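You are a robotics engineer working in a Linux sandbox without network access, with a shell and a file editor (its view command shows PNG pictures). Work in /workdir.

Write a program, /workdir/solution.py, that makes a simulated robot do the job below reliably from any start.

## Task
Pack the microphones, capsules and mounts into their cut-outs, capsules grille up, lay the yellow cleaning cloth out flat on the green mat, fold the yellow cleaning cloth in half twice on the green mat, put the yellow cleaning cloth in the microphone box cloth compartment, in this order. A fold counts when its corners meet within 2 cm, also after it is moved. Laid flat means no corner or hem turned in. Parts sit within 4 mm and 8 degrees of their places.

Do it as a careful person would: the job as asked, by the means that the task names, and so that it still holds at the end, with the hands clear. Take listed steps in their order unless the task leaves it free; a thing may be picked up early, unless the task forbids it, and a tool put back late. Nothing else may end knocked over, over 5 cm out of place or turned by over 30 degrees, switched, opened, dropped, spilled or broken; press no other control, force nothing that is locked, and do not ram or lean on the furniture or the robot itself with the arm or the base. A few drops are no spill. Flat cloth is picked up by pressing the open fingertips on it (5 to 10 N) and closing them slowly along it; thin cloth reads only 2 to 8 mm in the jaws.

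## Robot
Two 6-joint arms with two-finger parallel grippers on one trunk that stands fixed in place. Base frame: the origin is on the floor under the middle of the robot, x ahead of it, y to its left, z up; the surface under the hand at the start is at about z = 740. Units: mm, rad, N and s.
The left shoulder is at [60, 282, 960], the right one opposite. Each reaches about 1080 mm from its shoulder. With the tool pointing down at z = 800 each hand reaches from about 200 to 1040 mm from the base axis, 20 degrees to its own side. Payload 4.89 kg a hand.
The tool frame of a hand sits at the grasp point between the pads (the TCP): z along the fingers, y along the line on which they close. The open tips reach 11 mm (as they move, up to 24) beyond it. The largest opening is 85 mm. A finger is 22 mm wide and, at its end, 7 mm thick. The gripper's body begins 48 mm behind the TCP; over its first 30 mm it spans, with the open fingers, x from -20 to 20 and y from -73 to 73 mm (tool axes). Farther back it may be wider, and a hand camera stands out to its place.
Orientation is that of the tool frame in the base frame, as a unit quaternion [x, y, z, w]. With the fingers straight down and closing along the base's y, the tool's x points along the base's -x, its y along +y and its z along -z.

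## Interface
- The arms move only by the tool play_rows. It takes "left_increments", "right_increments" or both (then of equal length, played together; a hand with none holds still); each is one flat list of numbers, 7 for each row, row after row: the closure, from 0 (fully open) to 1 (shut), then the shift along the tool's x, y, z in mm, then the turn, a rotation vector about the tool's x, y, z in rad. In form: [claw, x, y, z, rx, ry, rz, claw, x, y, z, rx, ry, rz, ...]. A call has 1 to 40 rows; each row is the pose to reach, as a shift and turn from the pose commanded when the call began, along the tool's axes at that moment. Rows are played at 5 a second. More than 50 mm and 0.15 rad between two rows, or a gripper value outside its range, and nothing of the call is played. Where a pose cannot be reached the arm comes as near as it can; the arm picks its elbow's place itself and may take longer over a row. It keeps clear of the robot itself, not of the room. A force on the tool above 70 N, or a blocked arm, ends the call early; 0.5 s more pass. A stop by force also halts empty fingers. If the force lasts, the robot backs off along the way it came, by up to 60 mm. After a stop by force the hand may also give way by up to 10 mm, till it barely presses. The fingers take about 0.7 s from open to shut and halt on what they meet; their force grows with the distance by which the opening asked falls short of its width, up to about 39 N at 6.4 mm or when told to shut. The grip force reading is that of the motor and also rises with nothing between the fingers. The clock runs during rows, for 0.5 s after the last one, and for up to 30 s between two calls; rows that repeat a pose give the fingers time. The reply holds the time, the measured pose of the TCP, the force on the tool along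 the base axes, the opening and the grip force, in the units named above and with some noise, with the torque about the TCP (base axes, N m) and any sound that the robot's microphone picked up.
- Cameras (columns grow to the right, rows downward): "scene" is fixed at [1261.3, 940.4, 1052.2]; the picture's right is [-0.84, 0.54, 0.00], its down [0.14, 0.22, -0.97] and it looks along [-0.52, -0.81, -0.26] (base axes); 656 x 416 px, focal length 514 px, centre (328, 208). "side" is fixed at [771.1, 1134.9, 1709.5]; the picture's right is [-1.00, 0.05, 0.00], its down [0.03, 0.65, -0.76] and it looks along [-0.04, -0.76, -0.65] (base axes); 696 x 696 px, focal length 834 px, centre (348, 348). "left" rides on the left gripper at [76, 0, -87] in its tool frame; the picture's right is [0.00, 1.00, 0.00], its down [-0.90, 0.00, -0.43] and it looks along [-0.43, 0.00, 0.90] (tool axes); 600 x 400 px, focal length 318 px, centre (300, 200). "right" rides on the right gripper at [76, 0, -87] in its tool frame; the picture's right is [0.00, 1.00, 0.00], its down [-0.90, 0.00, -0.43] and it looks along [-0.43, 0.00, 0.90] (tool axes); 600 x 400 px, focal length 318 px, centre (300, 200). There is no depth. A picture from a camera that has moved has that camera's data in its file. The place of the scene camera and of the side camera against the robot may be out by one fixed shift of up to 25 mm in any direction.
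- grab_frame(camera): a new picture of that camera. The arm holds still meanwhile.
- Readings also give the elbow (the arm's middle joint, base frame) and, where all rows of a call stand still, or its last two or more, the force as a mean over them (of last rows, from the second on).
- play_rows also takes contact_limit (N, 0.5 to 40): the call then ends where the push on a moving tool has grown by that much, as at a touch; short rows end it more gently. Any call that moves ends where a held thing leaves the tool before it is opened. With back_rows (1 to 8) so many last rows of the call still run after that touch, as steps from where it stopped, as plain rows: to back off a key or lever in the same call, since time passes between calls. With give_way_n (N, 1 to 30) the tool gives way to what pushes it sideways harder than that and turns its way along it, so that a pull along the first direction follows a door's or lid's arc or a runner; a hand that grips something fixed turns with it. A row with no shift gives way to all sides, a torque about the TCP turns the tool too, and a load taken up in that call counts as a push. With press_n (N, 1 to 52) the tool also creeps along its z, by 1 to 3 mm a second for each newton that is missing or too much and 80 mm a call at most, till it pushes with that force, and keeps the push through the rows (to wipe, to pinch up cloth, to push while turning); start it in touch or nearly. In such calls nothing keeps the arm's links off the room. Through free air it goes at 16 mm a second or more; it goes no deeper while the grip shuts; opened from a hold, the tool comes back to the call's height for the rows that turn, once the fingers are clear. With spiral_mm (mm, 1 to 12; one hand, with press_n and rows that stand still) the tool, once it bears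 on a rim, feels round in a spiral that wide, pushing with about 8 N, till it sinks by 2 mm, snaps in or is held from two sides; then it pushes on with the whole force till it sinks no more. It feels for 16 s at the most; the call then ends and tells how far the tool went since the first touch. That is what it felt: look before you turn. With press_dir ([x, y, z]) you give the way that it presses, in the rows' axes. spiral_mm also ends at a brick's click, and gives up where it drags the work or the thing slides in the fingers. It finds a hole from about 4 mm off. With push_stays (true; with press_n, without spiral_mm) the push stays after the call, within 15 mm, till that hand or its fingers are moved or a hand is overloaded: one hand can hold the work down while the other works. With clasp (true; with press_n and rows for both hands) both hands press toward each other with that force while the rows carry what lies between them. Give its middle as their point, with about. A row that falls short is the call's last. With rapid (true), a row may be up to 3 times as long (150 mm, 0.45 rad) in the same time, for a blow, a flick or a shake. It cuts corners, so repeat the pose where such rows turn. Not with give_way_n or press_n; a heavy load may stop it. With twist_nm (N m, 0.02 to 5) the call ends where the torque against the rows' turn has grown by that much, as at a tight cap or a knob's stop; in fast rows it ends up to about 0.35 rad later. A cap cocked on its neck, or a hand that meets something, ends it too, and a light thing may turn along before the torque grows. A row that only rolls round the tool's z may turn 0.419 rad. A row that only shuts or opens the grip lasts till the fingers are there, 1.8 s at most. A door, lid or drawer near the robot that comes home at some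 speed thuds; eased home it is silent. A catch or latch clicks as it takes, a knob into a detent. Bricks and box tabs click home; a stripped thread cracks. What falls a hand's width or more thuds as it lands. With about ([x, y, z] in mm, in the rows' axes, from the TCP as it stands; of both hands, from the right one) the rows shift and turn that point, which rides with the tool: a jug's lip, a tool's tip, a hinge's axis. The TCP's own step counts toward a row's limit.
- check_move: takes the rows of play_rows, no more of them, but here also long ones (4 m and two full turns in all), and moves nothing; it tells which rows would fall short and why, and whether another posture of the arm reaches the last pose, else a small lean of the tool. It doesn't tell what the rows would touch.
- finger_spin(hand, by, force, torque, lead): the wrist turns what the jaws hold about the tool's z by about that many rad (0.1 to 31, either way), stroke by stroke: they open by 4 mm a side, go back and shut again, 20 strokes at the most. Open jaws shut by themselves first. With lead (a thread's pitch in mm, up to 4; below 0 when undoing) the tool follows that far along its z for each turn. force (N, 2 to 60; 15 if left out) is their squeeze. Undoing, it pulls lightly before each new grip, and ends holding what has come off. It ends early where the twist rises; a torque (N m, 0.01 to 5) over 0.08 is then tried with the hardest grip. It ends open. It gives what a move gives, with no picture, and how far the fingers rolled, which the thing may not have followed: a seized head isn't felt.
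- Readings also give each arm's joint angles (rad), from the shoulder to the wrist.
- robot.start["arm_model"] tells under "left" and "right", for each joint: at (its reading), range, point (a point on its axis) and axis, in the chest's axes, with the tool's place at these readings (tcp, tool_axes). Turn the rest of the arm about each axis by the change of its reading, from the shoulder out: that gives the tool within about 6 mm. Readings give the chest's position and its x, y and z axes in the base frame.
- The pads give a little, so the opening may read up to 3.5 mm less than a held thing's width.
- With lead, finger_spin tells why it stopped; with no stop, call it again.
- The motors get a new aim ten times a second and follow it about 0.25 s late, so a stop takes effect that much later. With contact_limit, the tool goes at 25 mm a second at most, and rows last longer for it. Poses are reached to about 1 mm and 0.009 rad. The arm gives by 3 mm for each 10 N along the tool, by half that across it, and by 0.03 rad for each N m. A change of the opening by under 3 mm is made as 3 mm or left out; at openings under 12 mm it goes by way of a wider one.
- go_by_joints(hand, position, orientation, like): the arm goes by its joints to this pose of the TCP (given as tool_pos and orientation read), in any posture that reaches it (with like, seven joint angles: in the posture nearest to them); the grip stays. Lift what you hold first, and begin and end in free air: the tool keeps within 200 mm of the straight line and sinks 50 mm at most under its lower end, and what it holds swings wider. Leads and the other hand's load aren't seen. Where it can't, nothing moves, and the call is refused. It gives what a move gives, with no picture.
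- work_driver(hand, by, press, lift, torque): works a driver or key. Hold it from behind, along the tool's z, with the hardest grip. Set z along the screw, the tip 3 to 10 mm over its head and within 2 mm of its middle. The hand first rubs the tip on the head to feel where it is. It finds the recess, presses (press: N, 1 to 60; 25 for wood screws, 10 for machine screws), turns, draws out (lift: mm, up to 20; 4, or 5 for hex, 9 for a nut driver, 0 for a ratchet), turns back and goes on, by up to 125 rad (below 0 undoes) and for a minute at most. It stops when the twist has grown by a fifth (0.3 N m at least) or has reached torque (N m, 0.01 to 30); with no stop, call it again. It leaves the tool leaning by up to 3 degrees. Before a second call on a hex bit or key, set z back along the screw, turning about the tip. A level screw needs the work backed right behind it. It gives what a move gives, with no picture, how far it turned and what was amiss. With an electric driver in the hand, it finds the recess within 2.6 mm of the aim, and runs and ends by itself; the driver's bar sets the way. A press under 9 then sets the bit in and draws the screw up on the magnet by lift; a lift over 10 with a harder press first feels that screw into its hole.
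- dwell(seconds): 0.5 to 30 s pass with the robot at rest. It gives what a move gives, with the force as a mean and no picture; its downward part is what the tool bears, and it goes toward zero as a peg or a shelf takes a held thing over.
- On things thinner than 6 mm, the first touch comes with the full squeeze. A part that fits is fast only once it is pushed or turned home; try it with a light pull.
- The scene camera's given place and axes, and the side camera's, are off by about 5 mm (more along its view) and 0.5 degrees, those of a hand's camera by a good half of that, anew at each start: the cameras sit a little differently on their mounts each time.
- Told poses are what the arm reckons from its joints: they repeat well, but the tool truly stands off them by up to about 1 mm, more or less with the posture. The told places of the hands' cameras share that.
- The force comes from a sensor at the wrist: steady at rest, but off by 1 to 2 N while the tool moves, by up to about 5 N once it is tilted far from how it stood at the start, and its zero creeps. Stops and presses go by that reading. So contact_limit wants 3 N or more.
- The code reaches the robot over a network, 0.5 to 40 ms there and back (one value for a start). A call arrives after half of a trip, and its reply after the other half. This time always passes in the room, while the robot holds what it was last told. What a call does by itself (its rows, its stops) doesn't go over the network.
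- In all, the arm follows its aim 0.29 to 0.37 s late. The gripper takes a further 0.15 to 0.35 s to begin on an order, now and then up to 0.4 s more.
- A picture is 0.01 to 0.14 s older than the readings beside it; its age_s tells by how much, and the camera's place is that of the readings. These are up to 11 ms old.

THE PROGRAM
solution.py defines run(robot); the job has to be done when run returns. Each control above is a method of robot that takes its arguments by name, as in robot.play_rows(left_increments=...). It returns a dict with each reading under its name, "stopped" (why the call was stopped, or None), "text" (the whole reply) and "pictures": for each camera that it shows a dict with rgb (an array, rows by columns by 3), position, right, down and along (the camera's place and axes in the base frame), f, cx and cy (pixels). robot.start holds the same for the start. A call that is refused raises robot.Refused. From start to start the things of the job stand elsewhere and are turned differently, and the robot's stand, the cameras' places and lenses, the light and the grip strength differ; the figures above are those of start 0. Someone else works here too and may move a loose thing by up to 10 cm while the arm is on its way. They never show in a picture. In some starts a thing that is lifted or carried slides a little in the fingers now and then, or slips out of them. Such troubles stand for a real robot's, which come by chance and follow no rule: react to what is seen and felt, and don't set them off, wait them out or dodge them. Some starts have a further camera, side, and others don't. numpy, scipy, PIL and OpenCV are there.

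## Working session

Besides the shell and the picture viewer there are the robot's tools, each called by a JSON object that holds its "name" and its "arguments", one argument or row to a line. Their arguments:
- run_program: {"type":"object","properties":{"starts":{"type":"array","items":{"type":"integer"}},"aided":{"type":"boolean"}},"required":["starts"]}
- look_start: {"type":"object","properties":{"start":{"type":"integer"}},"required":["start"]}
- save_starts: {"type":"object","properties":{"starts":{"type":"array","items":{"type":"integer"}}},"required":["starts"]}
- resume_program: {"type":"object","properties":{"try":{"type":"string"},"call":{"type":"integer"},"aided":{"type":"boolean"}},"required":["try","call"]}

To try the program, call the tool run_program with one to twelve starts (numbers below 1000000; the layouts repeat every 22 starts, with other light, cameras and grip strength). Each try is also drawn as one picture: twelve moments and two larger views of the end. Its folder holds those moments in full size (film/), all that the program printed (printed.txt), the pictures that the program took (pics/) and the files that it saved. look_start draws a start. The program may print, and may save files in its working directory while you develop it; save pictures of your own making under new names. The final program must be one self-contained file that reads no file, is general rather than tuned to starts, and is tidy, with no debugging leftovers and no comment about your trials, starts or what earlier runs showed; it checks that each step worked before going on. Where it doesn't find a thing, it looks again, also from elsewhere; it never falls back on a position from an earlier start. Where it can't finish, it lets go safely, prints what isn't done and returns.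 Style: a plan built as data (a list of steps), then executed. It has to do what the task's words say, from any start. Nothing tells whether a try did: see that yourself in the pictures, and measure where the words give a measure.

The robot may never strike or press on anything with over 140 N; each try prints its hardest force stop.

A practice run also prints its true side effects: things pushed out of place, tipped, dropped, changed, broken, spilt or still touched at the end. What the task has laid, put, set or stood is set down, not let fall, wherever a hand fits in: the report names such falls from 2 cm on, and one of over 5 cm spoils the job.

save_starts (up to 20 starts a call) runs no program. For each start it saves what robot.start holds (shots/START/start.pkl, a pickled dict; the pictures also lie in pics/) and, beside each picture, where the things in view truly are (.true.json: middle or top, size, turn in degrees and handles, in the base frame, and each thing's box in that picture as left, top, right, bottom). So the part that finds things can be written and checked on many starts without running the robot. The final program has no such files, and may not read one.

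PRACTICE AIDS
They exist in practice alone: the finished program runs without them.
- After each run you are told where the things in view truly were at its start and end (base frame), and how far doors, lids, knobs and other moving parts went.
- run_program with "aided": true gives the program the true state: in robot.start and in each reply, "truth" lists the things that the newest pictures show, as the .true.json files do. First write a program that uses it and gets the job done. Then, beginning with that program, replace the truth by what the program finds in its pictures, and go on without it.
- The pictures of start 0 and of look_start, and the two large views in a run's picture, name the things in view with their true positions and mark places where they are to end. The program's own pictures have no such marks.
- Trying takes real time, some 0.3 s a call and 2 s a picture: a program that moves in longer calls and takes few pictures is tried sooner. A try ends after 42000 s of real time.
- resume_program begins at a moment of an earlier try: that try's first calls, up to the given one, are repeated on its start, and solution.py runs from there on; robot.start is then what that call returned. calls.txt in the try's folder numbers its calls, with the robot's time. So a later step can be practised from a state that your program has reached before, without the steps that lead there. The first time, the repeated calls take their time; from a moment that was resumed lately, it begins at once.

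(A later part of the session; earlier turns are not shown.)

```bash
cd /workdir; cat fin/h_flatten.py; cat x4.py | head -120; cat wall.py; cat fake6.py
```

```text
# ---------------------------------------------------------------- laying the cloth flat

PINCH_WIDTH = 32.0
MOST_SPREADS = 60                 # over the whole job


def holds_at(corner, wish):
    """Pinches with both fingertips on this tip of the outline; best is a closing line turned by `wish` from its middle."""
    half, holds = np.clip(corner.angle / 2, 0.55, 0.95), []
    normals = np.array([heading(angle_of(corner.out) + sign * (np.pi / 2 - half)) for sign in (1, -1)])
    for swing in np.radians([-45, -22, 0, 22, 45]):
        line = angle_of(corner.out) + swing
        insets = (PINCH_WIDTH / 2 + 7) * abs(normals @ heading(line)) + 11 * abs(normals @ heading(line + np.pi / 2)) + 3
        spot = corner.point[:2] - np.linalg.solve(normals[:, :2], insets)
        holds.append(Hold(at(spot, TABLE), line, PINCH_WIDTH, 0.6 * abs(swing - wish)))
    return sorted(holds, key=lambda hold: hold.cost)


def inset(corner, hold, twist):
    """From the tip to the finger that stays, when both are turned so far."""
    return turn(UP * twist) @ at(hold.spot - hold.width / 2 * heading(hold.line) - corner.point, 0)


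class Flattener(ClothHands):
    """Hangs the cloth from two corners and draws it down on the mat, again and again till it lies flat."""

    def __init__(self, scene):
        super().__init__(scene)
        self.random = np.random.default_rng(0)
        self.areas = []           # the share of the cloth that lay open, before each move
        self.laid = []            # where the held tips were let go, and how sure it was that they are corners
        self.trail = None         # the way in which the cloth trailed behind the hands
        self.turned = True        # whether the last move turned the cloth
        self.combed = False       # whether it drew the cloth over the table's edge
        self.accepted = None      # the number of moves after which it last lay flat

    def flatten(self):
        while len(self.areas) < MOST_SPREADS:
            outline = self.scene.see_cloth()
            if self.lies_flat(outline) and self.accepted != len(self.areas):
                self.laid, self.trail, self.accepted = [], None, len(self.areas)
                return
            self.areas.append(area_of(outline) / SIDE ** 2)
            moves = self.finishing_moves(outline) + self.opening_moves(outline)
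            self.laid, self.trail = [], None
            if not any(move() for _, move in sorted(moves, key=lambda entry: -entry[0])[:40]):
                self.fetch(outline)
        raise Halt("the cloth does not come to lie flat")

    def lies_flat(self, outline):
        """Whether the outline is the full square with all its corners, on the mat and placed for folding."""
        if area_of(outline) < 0.99 * SIDE ** 2:
            return False
        square = quadrangle(outline, self.scene.mat)
        points = within(self.scene.mat, [corner.point for corner in square])[:, :2]
        blunt = np.interp(len(self.areas), (18, 36), (9.5, 12.0))
        return (all(SIDE - 9 < corner.lengths[0] < SIDE + 20 and abs(corner.angle - np.pi / 2) < 0.09 and corner.gap < blunt for corner in square)
                and (abs(points) < np.add(MAT_HALF, 8)).all() and points[:2, 1].mean() < RIGHT_HEM + 25)

    def finishing_moves(self, outline):
        """For a cloth that is nearly open: spreads by one of its sides that comb out the worse corners, as (worth, move)."""
        if self.areas[-1] < 0.75:
            return []
        square = quadrangle(outline, self.scene.mat)
        flaws = [max(corner.gap - 8, 0) for corner in square]
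        if self.areas[-1] < 0.85 and max(flaws) > 20:
            return []
        near_right, far_right, far_left, near_left = (
            corner._replace(point=corner.point - max(corner.gap - 5, 0) * corner.out) for corner in square)
        again = self.turned and flaws[0] > flaws[2] + 0.3 * flaws[1]
        back = self.combed and flaws[1] > 10 and flaws[0] + flaws[3] < 3
        sides = [(7 + 4 * again, far_left, far_right, 1), (9, far_right, near_right, 1),
                 (6 + 6 * back, near_left, near_right, -1), (5, near_right, far_right, -1)]
        return [(worth, partial(self.spread, left, right, sense)) for worth, left, right, sense in sides
                if abs(np.linalg.norm(left.point - right.point) - SIDE) < 70]

    def sureness(self, corner, outline):
        """From 0 to 1: how sure it is that this tip is a corner: by its looks, now or when it was taken, or as it hung lowest."""
        signs = [trueness(corner)] + [0.7 * was for point, was in self.laid if np.linalg.norm((point - corner.point)[:2]) < 30]
        if self.trail is not None and corner.angle < 2.6:
            signs.append(0.45 * np.exp(-(((outline - corner.point) @ self.trail).max() / 50) ** 2))
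        return max(signs)

    def opening_moves(self, outline):
        """Draws by one tip and spreads by two, as (worth, move); worth most are sure corners with a straight hem between them."""
        corners, moves = corners_of(outline), []
        stuck = len(self.areas) % 4 == 0 and max(self.areas[-4:]) < 0.6
        for corner in corners:
            sure = self.sureness(corner, outline)
            moves.append((sure - 0.3 + 2 * stuck + 0.2 * self.random.random(), partial(self.draw, corner)))
            ahead = np.roll(outline, -np.linalg.norm(outline - corner.point, axis=1).argmin(), 0)
            for sense, path in ((-1, ahead[::-1]), (1, ahead)):
                for other in corners * (sense < 0) + [edge_point(path, 200.0, sense)]:
                    chord = other.point - corner.point
                    edge = path[:np.linalg.norm(path - other.point, axis=1).argmin() + 1]
                    length, inward = np.linalg.norm(chord), sense * np.cross(UP, unit(chord))
                    if not 130 < length < SIDE + 20 or np.mean((outline - corner.point) @ inward > 0) < 0.6:
                        continue
                    straight = np.exp(-(abs((edge - corner.point) @ inward).max() / 14) ** 2)
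                    again = sum(np.linalg.norm((point - tip.point)[:2]) < 50 for point, _ in self.laid for tip in (corner, other)) > 1
                    worth = (sure + self.sureness(other, outline) + 0.3 * length / SIDE - 1.5 * again + 0.2 * self.random.random()
                             + 0.4 * straight * (length / SIDE + (length > SIDE - 30)))
                    first, second = (corner, other)[::sense]
                    moves += [(worth, partial(self.spread, first, second, -1)), (worth + 0.05, partial(self.spread, second, first, 1))]
        return moves

    def fetch(self, outline):
        """Takes the cloth wherever a hand can, and draws it down on the mat."""
        inner = np.float32(outline[::4, :2])
        spots = [at(spot, TABLE) for spot in itertools.product(*map(np.arange, inner.min(0), inner.max(0), (12, 12)))
                 if cv2.pointPolygonTest(inner, tuple(map(float, spot)), True) > 16]
        for hand, arm in self.arms.items():
            for spot in sorted(spots, key=lambda spot: np.linalg.norm(spot - arm.base) + 40 * self.random.random()):
                over = {hand: [spot + UP * 120]}
                grips = self.plan({hand: [Hold(spot, arm.bearing(spot) + np.pi / 2, 44.0)]}, 0.0, over)
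                if grips:
                    log("FETCH", hand, within(self.scene.mat, spot)[:2])
                    if self.pinch(grips, 2, 0.0) and self.carry(grips, over, 25.0):
                        self.set_down()
                    return
        raise Halt("the cloth is out of reach")

    def draw(self, corner):
        """Draws the cloth out by this tip to the mat's right side, where both hands reach it; False if it can't be taken."""
        scene = self.scene
        goal, way = scene.on_mat(self.front() + 230, RIGHT_HEM - 12, LAYER + 1), heading(scene.mat[2] - 1.25)
        along = at(goal - corner.point, 0)
        dragged = np.linalg.norm(along) > 80 and unit(along) @ corner.out > 0.2 and unit(along) @ way > 0.4
        holds, twist = holds_at(corner, 0.0), wrap(angle_of(way) - angle_of(corner.out))

        def courses(hold):
            end = goal + inset(corner, hold, twist)
            if dragged:
                return {"left": [hold.spot + 0.25 * (end - hold.spot) + UP * 45, end - way * 30 + UP * 24, end]}
            return {"left": [at((hold.spot + scene.on_mat(-60, 0)) / 2, TABLE + 390)] + descent(end, way, 340, 25)}

        grips = self.plan({"left": holds}, twist, courses(holds[0]))
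        if grips is None:
            return False
        log("DRAW", within(scene.mat, corner.point)[:2].round().tolist(), round(trueness(corner), 2), dragged)
        if self.pinch(grips) and self.carry(grips, courses(grips["left"].hold), 35.0):
            self.unpinch(grips)
            scene.cloth, self.laid, self.trail = (goal + scene.on_mat(-60, 150)) / 2, [(goal, trueness(corner))], -way
        self.turned, self.combed = True, False
        return True

    def spread(self, left, right, sense):
        """Hangs the cloth from these two tips, stretches it and draws it down flat; False if the hands can't take them.

        With sense -1 it is drawn toward the robot, with +1 away from it, over the table's edge, which combs it out.
        """
        scene, corners = self.scene, {"left": left, "right": right}
        way, aside, front = sense * self.mat_axis(), self.mat_axis(1), self.front()
        twist = wrap(angle_of(aside) - angle_of(left.point - right.point))

        def courses(holds, span):
            insets = {hand: inset(corners[hand], holds[hand], twist) for hand in HANDS}
            back = {hand: np.clip(-way @ insets[hand], 10, 45) for hand in HANDS}
            y = RIGHT_HEM + np.clip(aside @ insets["right"], 25, 45)
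            ends = {hand: scene.on_mat(front + SIDE / 2 + sense * (SIDE / 2 - back[hand]), y + span * (hand == "left"), LAYER + 1)
                    for hand in HANDS}
            length = SIDE - np.mean(list(back.values()))
            if sense > 0 and front < scene.edge + 64:
                edge = front + length - scene.edge + 6
                combing = [(edge - 120, length + 65), (edge + 40, length + 45), (edge + 40, 150), (edge - 25, 40), (30, 24), (0, 0)]
                return {hand: [end - way * short + UP * up for short, up in combing] for hand, end in ends.items()}
            run_up = self.run_up(ends, way, length)
            return {hand: [end - way * 200 + UP * (length + 65)] + descent(end, way, length, run_up) for hand, end in ends.items()}

        holds = {"left": holds_at(left, sense * np.pi / 4), "right": holds_at(right, -sense * np.pi / 4)}
        span = np.clip(np.linalg.norm(left.point - right.point) - 90, 120, SIDE - 105)
        grips = self.plan(holds, twist, courses({hand: own[0] for hand, own in holds.items()}, span))
        if grips is None:
            return False
        log("SPREAD", sense, round(np.degrees(twist)), [(within(scene.mat, c.point)[:2].round().tolist(), round(trueness(c), 2), round(np.degrees(wrap(grips[h].hold.line - angle_of(c.out))))) for h, c in corners.items()])
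        holds = {hand: grip.hold for hand, grip in grips.items()}
        self.turned, self.combed = abs(twist) > 0.6, sense > 0
        if not (self.pinch(grips) and self.hoist(grips, {hand: own[0] for hand, own in courses(holds, span).items()}, 100.0, 35.0)):
            return True
        self.rig.move(step=4, options={"contact_limit": 3}, left=[(courses(holds, SIDE - 45)["left"][0],)])
        for arm in self.arms.values():
            arm.sync(self.rig.reply)
        taut = courses(holds, aside @ (self.arms["left"].tip - self.arms["right"].tip) - 4)
        log("WIDTH", round(aside @ (self.arms["left"].tip - self.arms["right"].tip)), [self.rig.read(hand, "opening") for hand in HANDS])
        if not all(map(self.holds, HANDS)):
            self.set_down()
        elif self.carry(grips, {hand: own[1:] for hand, own in taut.items()}, 30.0):
            self.unpinch(grips)
            self.laid = [(taut[hand][-1] - inset(corners[hand], holds[hand], twist), trueness(corners[hand])) for hand in HANDS]
            scene.cloth, self.trail = scene.on_mat(front + SIDE / 2, RIGHT_HEM + SIDE / 2), -way
        return True
EDGE=-217.
def peek(f,name,cam='scene'):
    f.rig.picture(cam); c,o,z=truth(f.scene); log('PEEK',name,f.rig.robot.n,c.round().tolist(),'sp',np.linalg.norm(c[:,None]-c,axis=2).max().round(),[within(f.scene.mat,a.tip).round().tolist() for a in f.arms.values()],[f.rig.read(h,'opening') for h in HANDS])
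def attitude(angle,side,lean,tilt):
    return tilted(tool_down(angle+side*np.pi/2,side*lean),heading(angle),tilt)
def plan2(f,courses):
    """courses: hand -> [(point, angle, tilt, opening)]"""
    opts=[]
    for h,c in courses.items():
        arm=f.arms[h]; own=[]
        for side,lean in itertools.product((1,-1),np.arange(-.6,.71,.1)):
            poses=[(p,attitude(a,side,lean,t),o) for p,a,t,o in c]; rolls=np.array([arm.posture(*p[:2])[1] for p in poses])
            if all(arm.reaches(*p[:2],3) for p in poses) and abs(np.diff(rolls)).max()<2: own.append((lean**2+.01*abs(rolls).max(),poses,side,round(lean,1)))
        opts.append(own)
    for ch in sorted(itertools.product(*opts),key=lambda ch:ch[0][0]+ch[1][0]):
        poses={h:o[1] for h,o in zip(courses,ch)}
        if f.rig.gap(poses)>4: log('PLAN',[o[2:] for o in ch]); return poses
def to_edge(f,c,over,l,layers,h):
    sc,rig=f.scene,f.rig
    for _ in range(2):
        q=within(sc.mat,c); 
        spots={'left':c[3]+unit(c[2]-c[3])*62+unit(c[0]-c[3])*20,'right':c[0]+unit(c[1]-c[0])*62+unit(c[3]-c[0])*20}
        shift={'left':EDGE-over-q[3,0],'right':EDGE-over-q[0,0]}
        if max(map(abs,shift.values()))<4: break
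        P=plan2(f,{k:[(at(s,TABLE+z)+f.mat_axis()*shift[k]*u,sc.mat[2],0.,40.) for z,u in((70,0),(10,0),(10,1))] for k,s in spots.items()})
        rig.move(**{k:[(at(f.arms[k].tip,max(f.arms[k].tip[2],TABLE+90)),),p[0]]+[f.low(k,at(p[1][0],TABLE+layers*2+z),p[1][1],40.) for z in(12,3)] for k,p in P.items()})
        rig.play({k:[(f.arms[k].tip+f.mat_axis()*shift[k]*u,f.arms[k].axes,40.) for u in [0]*4+list(np.linspace(0,1,9))+[1,1]] for k in P},press_n=5)
        rig.move(step=15,**{k:[(f.arms[k].tip+UP*10,),(f.arms[k].tip+UP*70,)] for k in P})
        c=look(f,l,150,h,2.5); log('QUAD',within(sc.mat,c)[:,:2].round().tolist())
    return c
T0=.85
def edge_course(f,y):
    return [(f.scene.on_mat(EDGE+x,y,z),f.scene.mat[2],-T0,o) for x,z,o in((-25,70,60.),(-25,-8,60.),(16,-8,60.),(-3,4,0.))]
def edge_grip(f,P):
    """P: poses, the first four from edge_course"""
    ways={}
    for h,p in P.items():
        ax=p[3][1]; y=ax[:,1]*np.sign(ax[2,1]); toe=p[3][0]-f.mat_axis()*11*abs(ax[:,0]@f.mat_axis())
        pose=lambda dx,dz,o:(toe+f.mat_axis()*dx+UP*dz+y*o/2+ax[:,2]*(56.7-np.sqrt(57**2-(o/2-6)**2)),ax,o)
        ways[h]=[(at(f.arms[h].tip,max(f.arms[h].tip[2],TABLE+110)),),pose(-40,60,60.),pose(-40,-32,60.)],[pose(0,-32,60.)],[pose(0,0,40.)]+[pose(0,0,o) for o in(30,20,13,8)]
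    must(f.rig.move(**{h:w[0] for h,w in ways.items()})); must(f.rig.move(step=12,hold=1,**{h:w[1] for h,w in ways.items()}))
    peek(f,'below','left')
    must(f.rig.move(step=8,**{h:w[2] for h,w in ways.items()})); f.shut(HANDS); peek(f,'gripped','side')
def flip(f,c):
    sc=f.scene; q=within(sc.mat,c); X=f.mat_axis()
    for t1 in(.5,.35,.2):
        courses={}
        for h,n,fa,s in(('left',3,2,-12),('right',0,1,12)):
            g=299-(q[fa,0]-EDGE)-3-4*(h=='right'); xh=q[fa,0]-143; y0,y1=q[n,1]+s,q[fa,1]+s
            courses[h]=edge_course(f,y0)+[(sc.on_mat(x,y0+(y1-y0)*u,z),sc.mat[2],t,0.) for x,z,t,u in((EDGE+25,45,-.6,.1),(xh-60,100,-.3,.3),(xh,122,0,.5),(xh+60,103,t1*.5,.7),(xh+103,55,t1,.9),(q[fa,0]-g,16,t1,1))]
            log('DEPTH',h,g)
        P=plan2(f,courses)
        if P: break
    edge_grip(f,P)
    assert f.follow({h:p[4:7] for h,p in P.items()},22.); peek(f,'apex','side')
    assert f.follow({h:p[7:-1]+[f.low(h,at(p[-1][0],TABLE+5.5),p[-1][1])] for h,p in P.items()},22.); peek(f,'laid','side'); f.rig.picture('left')
    ways={}
    for h,a in f.arms.items():
        y=a.axes[:,1]*np.sign(a.axes[2,1]); p=a.tip+y*7+UP*1
        ways[h]=[(p,None,14.),(p-a.axes[:,2]*14+X*8,),(p-a.axes[:,2]*28+X*12,),(p-a.axes[:,2]*28+X*12+UP*60,attitude(sc.mat[2],1,.3*(h=='right'),0))]
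    f.rig.move(step=10,**ways)
def iron(f,c):
    sc=f.scene; X=f.mat_axis(); spots={'left':c[2]+unit(c[1]-c[2])*8,'right':c[1]+unit(c[2]-c[1])*12}
    P=plan2(f,{k:[(at(s,TABLE+z)+X*x,sc.mat[2],0.,0.) for x,z in((-40,70),(-40,10),(12,10))] for k,s in spots.items()})
    f.rig.move(**{k:[(at(f.arms[k].tip,max(f.arms[k].tip[2],TABLE+90)),),p[0]] for k,p in P.items()})
    f.rig.move(step=12,**{k:[f.low(k,at(p[i][0],TABLE+z),p[1][1]) for i,z in((1,20),(1,8),(2,8),(2,40))] for k,p in P.items()})
def stow(f,c):
    sc=f.scene; q=within(sc.mat,c); length=q[1:3,0].mean()-EDGE; ys={'left':q[3,1]-12,'right':q[0,1]+12}; half=(ys['left']-ys['right'])/2
    ways=sorted((wrap(sc.box[2]+k*np.pi/2-sc.mat[2]-np.pi) for k in range(4)),key=lambda t:abs(t-.9)); P=None
    for tw,t1 in itertools.product(ways[:2],(.65,.45,.25)):
        way=heading(sc.mat[2]+np.pi+tw); end=placed(sc.box,[0,COMPARTMENT,FLOOR+14])+way*(length-HALF/2-4)
        D=descent(end,way,length,85); D[0]=D[0]+UP*25; top=sc.on_mat(EDGE+100,np.mean(list(ys.values())),length+25); courses={}
        for h,s in(('left',1),('right',-1)):
            off=lambda t:heading(sc.mat[2]+np.pi/2+t)*s*half
            courses[h]=edge_course(f,ys[h])+[(sc.on_mat(EDGE+20,ys[h],50),sc.mat[2],-.6,0.)]+[(top+(D[0]-top)*u+off(tw*u),sc.mat[2]+tw*u,0.,0.) for u in np.linspace(0,1,5)]+[(p+off(tw),sc.mat[2]+tw,-t1*u,0.) for p,u in zip(D[1:],(.5,1,.8))]
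        P=plan2(f,courses)
        if P: log('STOW',np.degrees(tw),t1); break
    edge_grip(f,P)
    assert f.follow({h:p[4:10] for h,p in P.items()},25.); peek(f,'hang')
    assert f.follow({h:p[10:] for h,p in P.items()},25.); peek(f,'laid','side')
    f.rig.move(step=8,**{h:[(None,None,14.),(a.tip-26*a.axes[:,2],),(a.tip-26*a.axes[:,2]+UP*60,)] for h,a in f.arms.items()})
    f.check_stowed()
def main(robot):
    sc,f=setup(robot,(607,68,-134),(846.3,348.7,-45),[-3.3,.2,2.5,-.25,.2,.26]); sc.cloth=sc.on_mat(-30,-120)
    c=to_edge(f,look(f,300,150,360.,2.5),19,300,2,360.); flip(f,c); sc.cloth=sc.on_mat(-20,-120); c=look(f); iron(f,c); c=look(f)
    c=to_edge(f,c,28,150,4,300.); stow(f,c)
WALL[0]=900
"""Dry run of the final-form program on a painted world."""
from fake2 import *
import time,re
from multiprocessing import Pool
def one(n):
    f=Fake2(int(n)); d=f'/tmp/f{n}'; os.makedirs(d,exist_ok=True); os.chdir(d); os.environ['W']='2.9'
    G={}; exec(compile(open('/workdir/solution.py').read(),'/workdir/solution.py','exec'),G); S,P,F,D=(G[k] for k in('Scene','Packer','Flattener','Folder'))
    def lb(j): j.box=f.box.copy(); j.errors['left']=np.zeros(6)
    def insp(j,a=0): f.box=j.box; return j.look('left',j.box,340)
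    S.locate_box=lb; S.calibrate=lambda j,h:j.errors.setdefault(h,np.zeros(6)); S.inspect=insp; S.track_box=lambda j,p:True; P.pack=lambda j,a,b:None; P.check=lambda j:None; D.check_stowed=lambda j:None
    c=np.array(layout(n)['yellow cleaning cloth'][0]['own_corners'],float); heap=cv2.convexHull(np.float32(dv.within(f.mat,np.r_[c,[c[:3].mean(0)+[60,-10,0]]])[:,:2]))[:,0].astype(float)
    see=S.see_cloth; k=[0]; x0=-110 if n==15 else -170; y0=-184
    def ear(i):
        s=square(x0,y0,294,294); p=s[i]; return np.array([*s[:i],p+.1*(s[i-1]-p),p+.1*(s[(i+1)%4]-p),*s[i+1:]])
    polys=[heap,np.array([(x0+230,-205),(x0+260,-60),(x0+200,190),(x0+60,30)],float),ear(2),ear(0),ear(1),square(x0,y0,294,294),square(max(x0+140,-20)-150,-190,299,149),square(-239,-189,299,149),square(-89,-189,149,149),square(-240,-189,143,149)]
    def see2(j,*a):
        f.poly=polys[min(k[0],9)]; k[0]+=1; return see(j,*a)
    S.see_cloth=see2
    pr=f.play_rows
    def pr2(**kw):
        st=None
        if kw.get('contact_limit')==3: kw['left_increments']=kw['left_increments'][:28]; st='touch'
        return dict(pr(**kw),stopped=st,left_grip_force=20,right_grip_force=20)
    f.play_rows=pr2; t=time.time()
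    G['MOST_FAILURES']=1; G['run'](f); L=open('log.txt').read().split('\n'); out=[]
    for l in L:
        m=re.match(r'(SPREAD \S+ \S+|DRAW|FETCH \w+|POSES.*|STOW .*|edge.*|LOST.*|MEET.*|FAILED.*|Trace.*|  File.*|\w*Error.*|parking.*)',l)
        if m: out.append(m[1].replace('SPREAD ','S').replace('DRAPE True','D'))
    return f'{n} t={f.t:.0f} cpu={time.time()-t:.0f} '+'; '.join(out)[:600]
if __name__=='__main__':
    with Pool(2) as p:
        for r in p.imap(one,[int(a) for a in sys.argv[1:]] or range(22)): print(r,flush=True)
```

```bash
cd /workdir; cat u1.py; ls runs | tail -30; for d in runs/045_*; do echo $d $(grep -E "^STAGE.*fold1" $d/*log.txt $d/*/log.txt 2>/dev/null | head -1 | cut -c1-260); done
```

```text
"""Loads the final-form code as a module F, with picture loader."""
import pickle,cv2,numpy as np,glob,types,sys
F=types.ModuleType('F'); src=''.join(open(f).read() for f in sorted(glob.glob('/workdir/fin/[a-j]_*.py')))
F.log=lambda *a: print(*a) if F.VERB else None; F.VERB=False
exec(compile(src,'fin','exec'),F.__dict__)
np.set_printoptions(precision=1,suppress=True,linewidth=200,legacy='1.25')
def load(f):
    d=pickle.load(open(f,'rb')); d['rgb']=cv2.imdecode(d['png'],cv2.IMREAD_COLOR)
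    for k in('position','right','down','along'): d[k]=np.array(d[k],float)
    h='left' if 'left' in f.split('/')[-1] else 'right'; d['hand']=h
    d['opening']=d['reading'].get(h+'_opening',85)
    return d
041_start2233
041_start2235
041_start2238
041_start2239
042_start2245
042_start2246
042_start2248
042_start2250
042_start2251
042_start2253
042_start2255
042_start2257
042_start2259
042_start2261
042_start2264
042_start2265
043_start0
044_start1
045_start2267
045_start2269
045_start2272
045_start2274
045_start2275
045_start2276
045_start2277
045_start2279
045_start2282
045_start2283
045_start2286
045_start2287
runs/045_start2267 runs/045_start2267/log.txt:STAGE {'name': 'fold1', 'pic': 60, 't': 779.7, 'true': [[-149.0, -43.0, 1.0], [143.0, -92.0, 1.0], [144.0, -81.0, 1.0], [-143.0, -39.0, 6.0]], 'open': 0.5, 'top': 13.0, 'spread': 296.0, 'spread3': 296.0, 'area': 0.514, 'quad': [[-173
runs/045_start2269 runs/045_start2269/log.txt:STAGE {'name': 'fold1', 'pic': 65, 't': 648.4, 'true': [[-174.0, -47.0, 5.0], [-170.0, -50.0, 1.0], [122.0, -72.0, 1.0], [117.0, -40.0, 1.0]], 'open': 0.51, 'top': 16.0, 'spread': 297.0, 'spread3': 297.0, 'area': 0.514, 'quad': [[-17
runs/045_start2272
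runs/045_start2274 runs/045_start2274/log.txt:STAGE {'name': 'fold1', 'pic': 59, 't': 606.6, 'true': [[127.0, -45.0, 1.0], [125.0, -42.0, 1.0], [-165.0, -44.0, 10.0], [-167.0, -43.0, 1.0]], 'open': 0.5, 'top': 10.0, 'spread': 294.0, 'spread3': 294.0, 'area': 0.521, 'quad': [[-17
runs/045_start2275 runs/045_start2275/log.txt:STAGE {'name': 'fold1', 'pic': 51, 't': 557.0, 'true': [[-165.0, -42.0, 1.0], [-167.0, -45.0, 1.0], [127.0, -44.0, 1.0], [122.0, -43.0, 10.0]], 'open': 0.49, 'top': 11.0, 'spread': 293.0, 'spread3': 293.0, 'area': 0.521, 'quad': [[-1
runs/045_start2276 runs/045_start2276/log.txt:STAGE {'name': 'fold1', 'pic': 53, 't': 624.7, 'true': [[130.0, -43.0, 2.0], [124.0, -42.0, 8.0], [-164.0, -42.0, 7.0], [-163.0, -43.0, 1.0]], 'open': 0.5, 'top': 11.0, 'spread': 294.0, 'spread3': 294.0, 'area': 0.524, 'quad': [[-171
runs/045_start2277 runs/045_start2277/log.txt:STAGE {'name': 'fold1', 'pic': 54, 't': 703.2, 'true': [[-167.0, -41.0, 8.0], [123.0, -44.0, 1.0], [127.0, -47.0, 1.0], [-157.0, -42.0, 1.0]], 'open': 0.52, 'top': 13.0, 'spread': 294.0, 'spread3': 294.0, 'area': 0.518, 'quad': [[-17
runs/045_start2279
runs/045_start2282 runs/045_start2282/log.txt:STAGE {'name': 'fold1', 'pic': 59, 't': 750.5, 'true': [[129.0, -41.0, 2.0], [-159.0, -48.0, 13.0], [-167.0, -49.0, 2.0], [124.0, -43.0, 1.0]], 'open': 0.5, 'top': 13.0, 'spread': 296.0, 'spread3': 296.0, 'area': 0.527, 'quad': [[-16
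runs/045_start2283 runs/045_start2283/log.txt:STAGE {'name': 'fold1', 'pic': 48, 't': 438.8, 'true': [[130.0, -43.0, 7.0], [116.0, -43.0, 9.0], [-169.0, -42.0, 4.0], [-164.0, -47.0, 1.0]], 'open': 0.5, 'top': 9.0, 'spread': 298.0, 'spread3': 298.0, 'area': 0.521, 'quad': [[-169.
runs/045_start2286 runs/045_start2286/log.txt:STAGE {'name': 'fold1', 'pic': 58, 't': 562.0, 'true': [[-159.0, -43.0, 1.0], [-164.0, -45.0, 1.0], [130.0, -46.0, 1.0], [127.0, -47.0, 4.0]], 'open': 0.5, 'top': 10.0, 'spread': 294.0, 'spread3': 294.0, 'area': 0.518, 'quad': [[-172
runs/045_start2287 runs/045_start2287/log.txt:STAGE {'name': 'fold1', 'pic': 52, 't': 558.9, 'true': [[136.0, -45.0, 1.0], [-144.0, -35.0, 1.0], [-174.0, -60.0, 1.0], [120.0, -45.0, 1.0]], 'open': 0.52, 'top': 15.0, 'spread': 310.0, 'spread3': 310.0, 'area': 0.534, 'quad': [[-17
```

```bash
cd /workdir; cat fin/b_vision.py; sed -n 1,60p fin/c_kit.py
```

```text
# ---------------------------------------------------------------- pictures

def project(picture, points):
    """Pixels at which the picture shows these points."""
    rel = np.asarray(points, float) - picture["position"]
    depth = np.maximum(rel @ picture["along"], 1e-3)
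    return np.stack([picture["cx"] + picture["f"] * (rel @ picture["right"]) / depth,
                     picture["cy"] + picture["f"] * (rel @ picture["down"]) / depth], -1) - 0.5


def rays(picture, pixels):
    pixels = np.asarray(pixels, float) + 0.5
    return (picture["along"] + (pixels[..., :1] - picture["cx"]) / picture["f"] * picture["right"]
            + (pixels[..., 1:] - picture["cy"]) / picture["f"] * picture["down"])


def on_level(picture, pixels, z):
    """Where the rays through these pixels meet the level z."""
    ray = rays(picture, pixels)
    return picture["position"] + ray * ((z - picture["position"][2]) / np.minimum(ray[..., 2:], -1e-3))


def remounted(picture, error):
    """The picture with its camera shifted and turned by this error of its mount."""
    axes = np.c_[picture["right"], picture["down"], picture["along"]]
    right, down, along = (axes @ turn(error[3:])).T
    return dict(picture, position=picture["position"] + axes @ error[:3], right=right, down=down, along=along)


def sample(image, pixels):
    pixels = np.asarray(pixels, np.float32)
    return cv2.remap(image, pixels[..., 0], pixels[..., 1], cv2.INTER_LINEAR, borderMode=cv2.BORDER_REPLICATE)


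def in_sight(picture, pixels, border=2.0):
    """Which of these pixels lie in the picture and are not hidden by the fingers."""
    height, width = picture["rgb"].shape[:2]
    column, row = pixels[..., 0], pixels[..., 1]
    inside = (column > border) & (column < width - 1 - border) & (row > border) & (row < height - 1 - border)
    side, down = (column - picture["cx"]) / picture["f"], (row - picture["cy"]) / picture["f"]
    if picture.get("opening", FULL_OPEN) < FULL_OPEN - 1:
        return inside & (down < 0.04)
    return inside & ((down < 0.125) | (abs(side) < 0.31))


def placed(pose, points):
    """Base-frame points from points given in the frame of a pose (x, y, yaw) on the table."""
    return np.asarray(points, float) @ turn(UP * pose[2]).T + at(pose, TABLE)


def within(pose, points):
    return (np.asarray(points, float) - at(pose, TABLE)) @ turn(UP * pose[2])


class Chart:
    """A picture redrawn as seen from straight above, true to scale at one height over the table."""

    def __init__(self, picture, pose, half, height=0.0, scale=2.0):
        self.pose, self.half, self.height, self.scale = pose, half, height, scale
        count = int(round(2 * half / scale)) + 1
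        self.points = self.point(np.dstack(np.meshgrid(np.arange(count), np.arange(count))))
        pixels = project(picture, self.points)
        self.seen = in_sight(picture, pixels)
        self.rgb = sample(picture["rgb"].astype(np.float32), pixels)
        self.hue = self.rgb / (self.rgb.sum(2, keepdims=True) + 10.0)

    def point(self, cells):
        flat = np.asarray(cells, float) * self.scale - self.half
        return placed(self.pose, np.concatenate([flat, np.full_like(flat[..., :1], self.height)], -1))

    def cell(self, points):
        return (within(self.pose, points)[..., :2] + self.half) / self.scale

    def shows(self, *colours):
        red, green, blue = np.moveaxis(self.hue, 2, 0)
        masks = {
            "blue": (blue - red > 0.09) & (blue - green > 0.03),
            "green": (green - red > 0.05) & (green - blue > 0.04),
            "yellow": (green - blue > 0.19) & (red > green),
            "brass": (green - blue > np.maximum(0.13, 0.07 + 0.8 * (red - green))) & (red > green),
            "wood": (red - blue > 0.09) & (green - blue > 0.025) & (green - blue < 0.17) & (red - green < 0.17),
            "grey": (abs(red - blue) < 0.08) & (abs(green - (red + blue) / 2) < 0.03),
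        }
        return self.seen & np.any([masks[colour] for colour in colours], axis=0)


def match(picture, around, half, height, colours, pattern, least):
    """The pose round this point at which the pattern's weights, one layer for each colour, suit the picture best."""
    scale, reach = 5.0, 56
    chart = Chart(picture, np.r_[around[:2], 0.0], half + scale * reach, height, scale)
    layers = [chart.shows(*colour.split()).astype(np.float32) for colour in colours]
    grid = np.dstack(np.meshgrid(*[np.arange(-reach, reach + 1) * scale] * 2))
    best, pose = least, None
    for yaw in np.radians(np.arange(0, 360, 4)):
        weights = np.float32(pattern(*np.moveaxis(grid @ turn(UP * yaw)[:2, :2], 2, 0)))
        score = sum(cv2.matchTemplate(layer, weight, cv2.TM_CCORR) for layer, weight in zip(layers, weights))
        _, top, _, cell = cv2.minMaxLoc(score / np.maximum(weights, 0).sum())
        if top > best:
            best, pose = top, np.r_[chart.point(np.add(cell, reach))[:2], yaw]
    return pose


def blobs(mask, least):
    """The connected parts of the mask with at least so many cells, largest first."""
    labels, _ = ndimage.label(mask)
    sizes = np.bincount(labels.ravel())[1:]
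    return [labels == index + 1 for index in np.argsort(-sizes) if sizes[index] >= least]


# ---------------------------------------------------------------- outlines

SHADES = {"red": (1, 0, 0), "less red": (-1, 0, 0), "blue": (0, 0, 1), "warm": (0.5, 0, -0.5), "cool": (-0.7, 0, 0.7)}


def side(start, end, count, heights, shade):
    """Points of a straight edge with the outside to its right.

    Each is (x, y, normal x, normal y, height seen from outside, height seen from inside, shade),
    where the shade is the mix of colours that is stronger on the outside.
    """
    normal = np.cross(unit(at(np.subtract(end, start), 0)), UP)[:2]
    return [(*point, *normal, *heights, *SHADES[shade]) for point in np.linspace(start, end, count)]


def rectangle(middle, half, inset, spacing, heights, shade):
    points = []
    for quarter in range(4):
        out, along = heading(quarter * np.pi / 2)[:2], heading((quarter + 1) * np.pi / 2)[:2]
        reach = abs(along) @ half - inset
        centre = np.add(middle, out * (abs(out) @ half))
        count = int(np.clip(2 * reach / spacing, 5, 12))
        points += side(centre - along * reach, centre + along * reach, count, heights, shade)
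    return points


def circle(middle, radius, heights, shade, sense=1.0):
    normals = [heading(angle)[:2] for angle in np.arange(16) * np.pi / 8]
    return [(*(middle + radius * n), *(sense * n), *heights, *SHADES[shade]) for n in normals]


def find_edges(picture, outline, pose, reach):
    """For each point of the outline, the strongest fitting edge within `reach` pixels."""
    normals = np.c_[outline[:, 2:4], np.zeros(len(outline))]
    outside = ((within(pose, picture["position"])[:2] - outline[:, :2]) * outline[:, 2:4]).sum(1) > 0
    points = np.c_[outline[:, :2], np.where(outside, outline[:, 4], outline[:, 5])]
    pixels = project(picture, placed(pose, points))
    along = project(picture, placed(pose, points + np.cross(UP, normals))) - pixels
    along /= np.linalg.norm(along, axis=1, keepdims=True)
    across = along[:, ::-1] * [-1, 1]
    across *= np.sign(((project(picture, placed(pose, points + normals)) - pixels) * across).sum(1))[:, None]
    offsets = np.arange(-reach - 1, reach + 1.01, 0.5)
    line = pixels[:, None] + offsets[:, None] * across[:, None]
    rgb = picture["rgb"].astype(np.float32)
    colours = sum(sample(rgb, line + shift * along[:, None]) for shift in (-1.5, 0, 1.5)) / 3
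    profile = (colours * outline[:, None, 6:]).sum(2)
    rise = profile[:, 2:] - profile[:, :-2]
    peak = np.clip(rise.argmax(1), 1, rise.shape[1] - 2)
    before, top, after = (rise[np.arange(len(peak)), peak + shift] for shift in (-1, 0, 1))
    offset = offsets[peak + 1] + 0.25 * (before - after) / np.minimum(before - 2 * top + after, -1e-6)
    visible = in_sight(picture, pixels, reach + 3)
    found = visible & (top >= np.maximum(np.maximum(before, after), 0.045 * colours.mean((1, 2)) + 0.5))
    return points[found], (pixels + offset[:, None] * across)[found], across[found], visible.sum()


def tamed(misses):
    """Residuals in which the outliers count for little."""
    return np.sign(misses) * np.sqrt(np.log1p(misses ** 2))


def fit_outline(pictures, outline, pose, reaches=(6, 3, 2), calibrate=False):
    """Pose of an outline that suits the pictures, the share of it confirmed, and the camera's error."""
    spread = np.array([20, 20, 0.3] + [2.0, 2.0, 4.0, 0.003, 0.003, 0.003] * calibrate)
    guess = np.r_[pose[:3], np.zeros(6 * calibrate)]
    value = guess

    def views(value):
        return [remounted(picture, value[3:]) for picture in pictures] if calibrate else pictures

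    def misses(value, edges):
        return np.concatenate([((project(view, placed(value, points)) - pixels) * across).sum(1)
                               for view, (points, pixels, across, _) in zip(views(value), edges)])

    for reach in reaches:
        edges = [find_edges(view, outline, value, reach) for view in views(value)]
        value = optimize.least_squares(lambda v: np.r_[tamed(misses(v, edges) / (0.2 * reach)), (v - guess) / spread],
                                       value, x_scale=spread).x
    share = (abs(misses(value, edges)) < 1.0).sum() / max(sum(edge[3] for edge in edges), 12)
    return value[:3], share, value[3:]


# ---------------------------------------------------------------- the box and its parts

FLOOR, FOAM, RIM = 8.0, 18.0, 28.0            # heights over the table
BOX_HALF, INNER_HALF = (125.0, 170.0), (119.0, 164.0)
DIVIDER, COMPARTMENT = -40.5, 63.0            # along the box's y
COMPARTMENT_HALF = (119.0, 101.0)
CUT_OUTS = {                                  # x, y, and the yaw of the part's long side
    "microphone": [(-45.4, -78.5, 0.0), (-45.4, -128.5, 0.0)],
    "capsule": [(45.8, -78.5, 0.0), (45.8, -128.5, 0.0)],
    "mount": [(90.8, -73.5, np.pi / 2), (90.8, -133.5, np.pi / 2)],
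}
SIZES = {"microphone": (120.0, 20.0, 20.0), "capsule": (21.0, 21.0, 28.0), "mount": (32.0, 20.0, 33.0)}
GROOVES = (1.0, 4.5, 8.5)                     # from a capsule's middle toward its grille


def compartment_of(box):
    return np.r_[placed(box, [0, COMPARTMENT, 0])[:2], box[2]]


def cut_out(box, kind, index):
    x, y, yaw = CUT_OUTS[kind][index]
    return np.r_[placed(box, [x, y, 0])[:2], box[2] + yaw]


def box_outline(filled):
    """The edges of the box's two halves, and of the cut-outs but for the filled ones."""
    points = rectangle((0, -103.4), (118.5, 60.1), 18, 12, (RIM, FOAM), "warm")
    points += rectangle((0, 62.8), (118.5, 100.8), 18, 12, (RIM, FLOOR), "warm")
    for kind, index in itertools.product(CUT_OUTS, (0, 1)):
        middle, half = CUT_OUTS[kind][index][:2], {"microphone": (61.0, 11.1), "mount": (10.4, 16.5)}.get(kind)
        if (kind, index) not in filled:
            points += rectangle(middle, half, 3, 8, (FOAM, FOAM), "red") if half else circle(middle, 10.8, (FOAM, FOAM), "red")
    return np.array(points)


def find_box(picture, around, half):
    """Rough pose of the box from the colours of its compartment, foam and divider, or None."""
    def pattern(x, y):
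        inner = (abs(x) < INNER_HALF[0]) & (abs(y) < INNER_HALF[1])
        rim = (abs(x) < BOX_HALF[0] + 12) & (abs(y) < BOX_HALF[1] + 12) & ~inner
        return [(inner & (y > DIVIDER)) - 2.0 * rim, (inner & (y < DIVIDER)) - 2.0 * rim, 3.0 * (inner & (abs(y - DIVIDER) < 4))]

    return match(picture, around, half, FOAM, ("blue yellow", "grey", "wood"), pattern, 0.4)


Part = namedtuple("Part", "kind pose level size stands")        # the yaw of one that has fallen points to its top


def top_outline(kind, level):
    """The edges of a part's top that show on any ground: grille, stud, or the two ends."""
    top = (level + SIZES[kind][2],) * 2
    if kind == "capsule":
        return np.array(circle((0, 0), 8.6, top, "red"))
    if kind == "mount":
        return np.array(circle((0, 0), 4.8, top, "less red"))
    return np.array(side((59.5, -3), (59.5, 3), 6, top, "less red") + side((-59.5, 3), (-59.5, -3), 6, top, "less red"))
```

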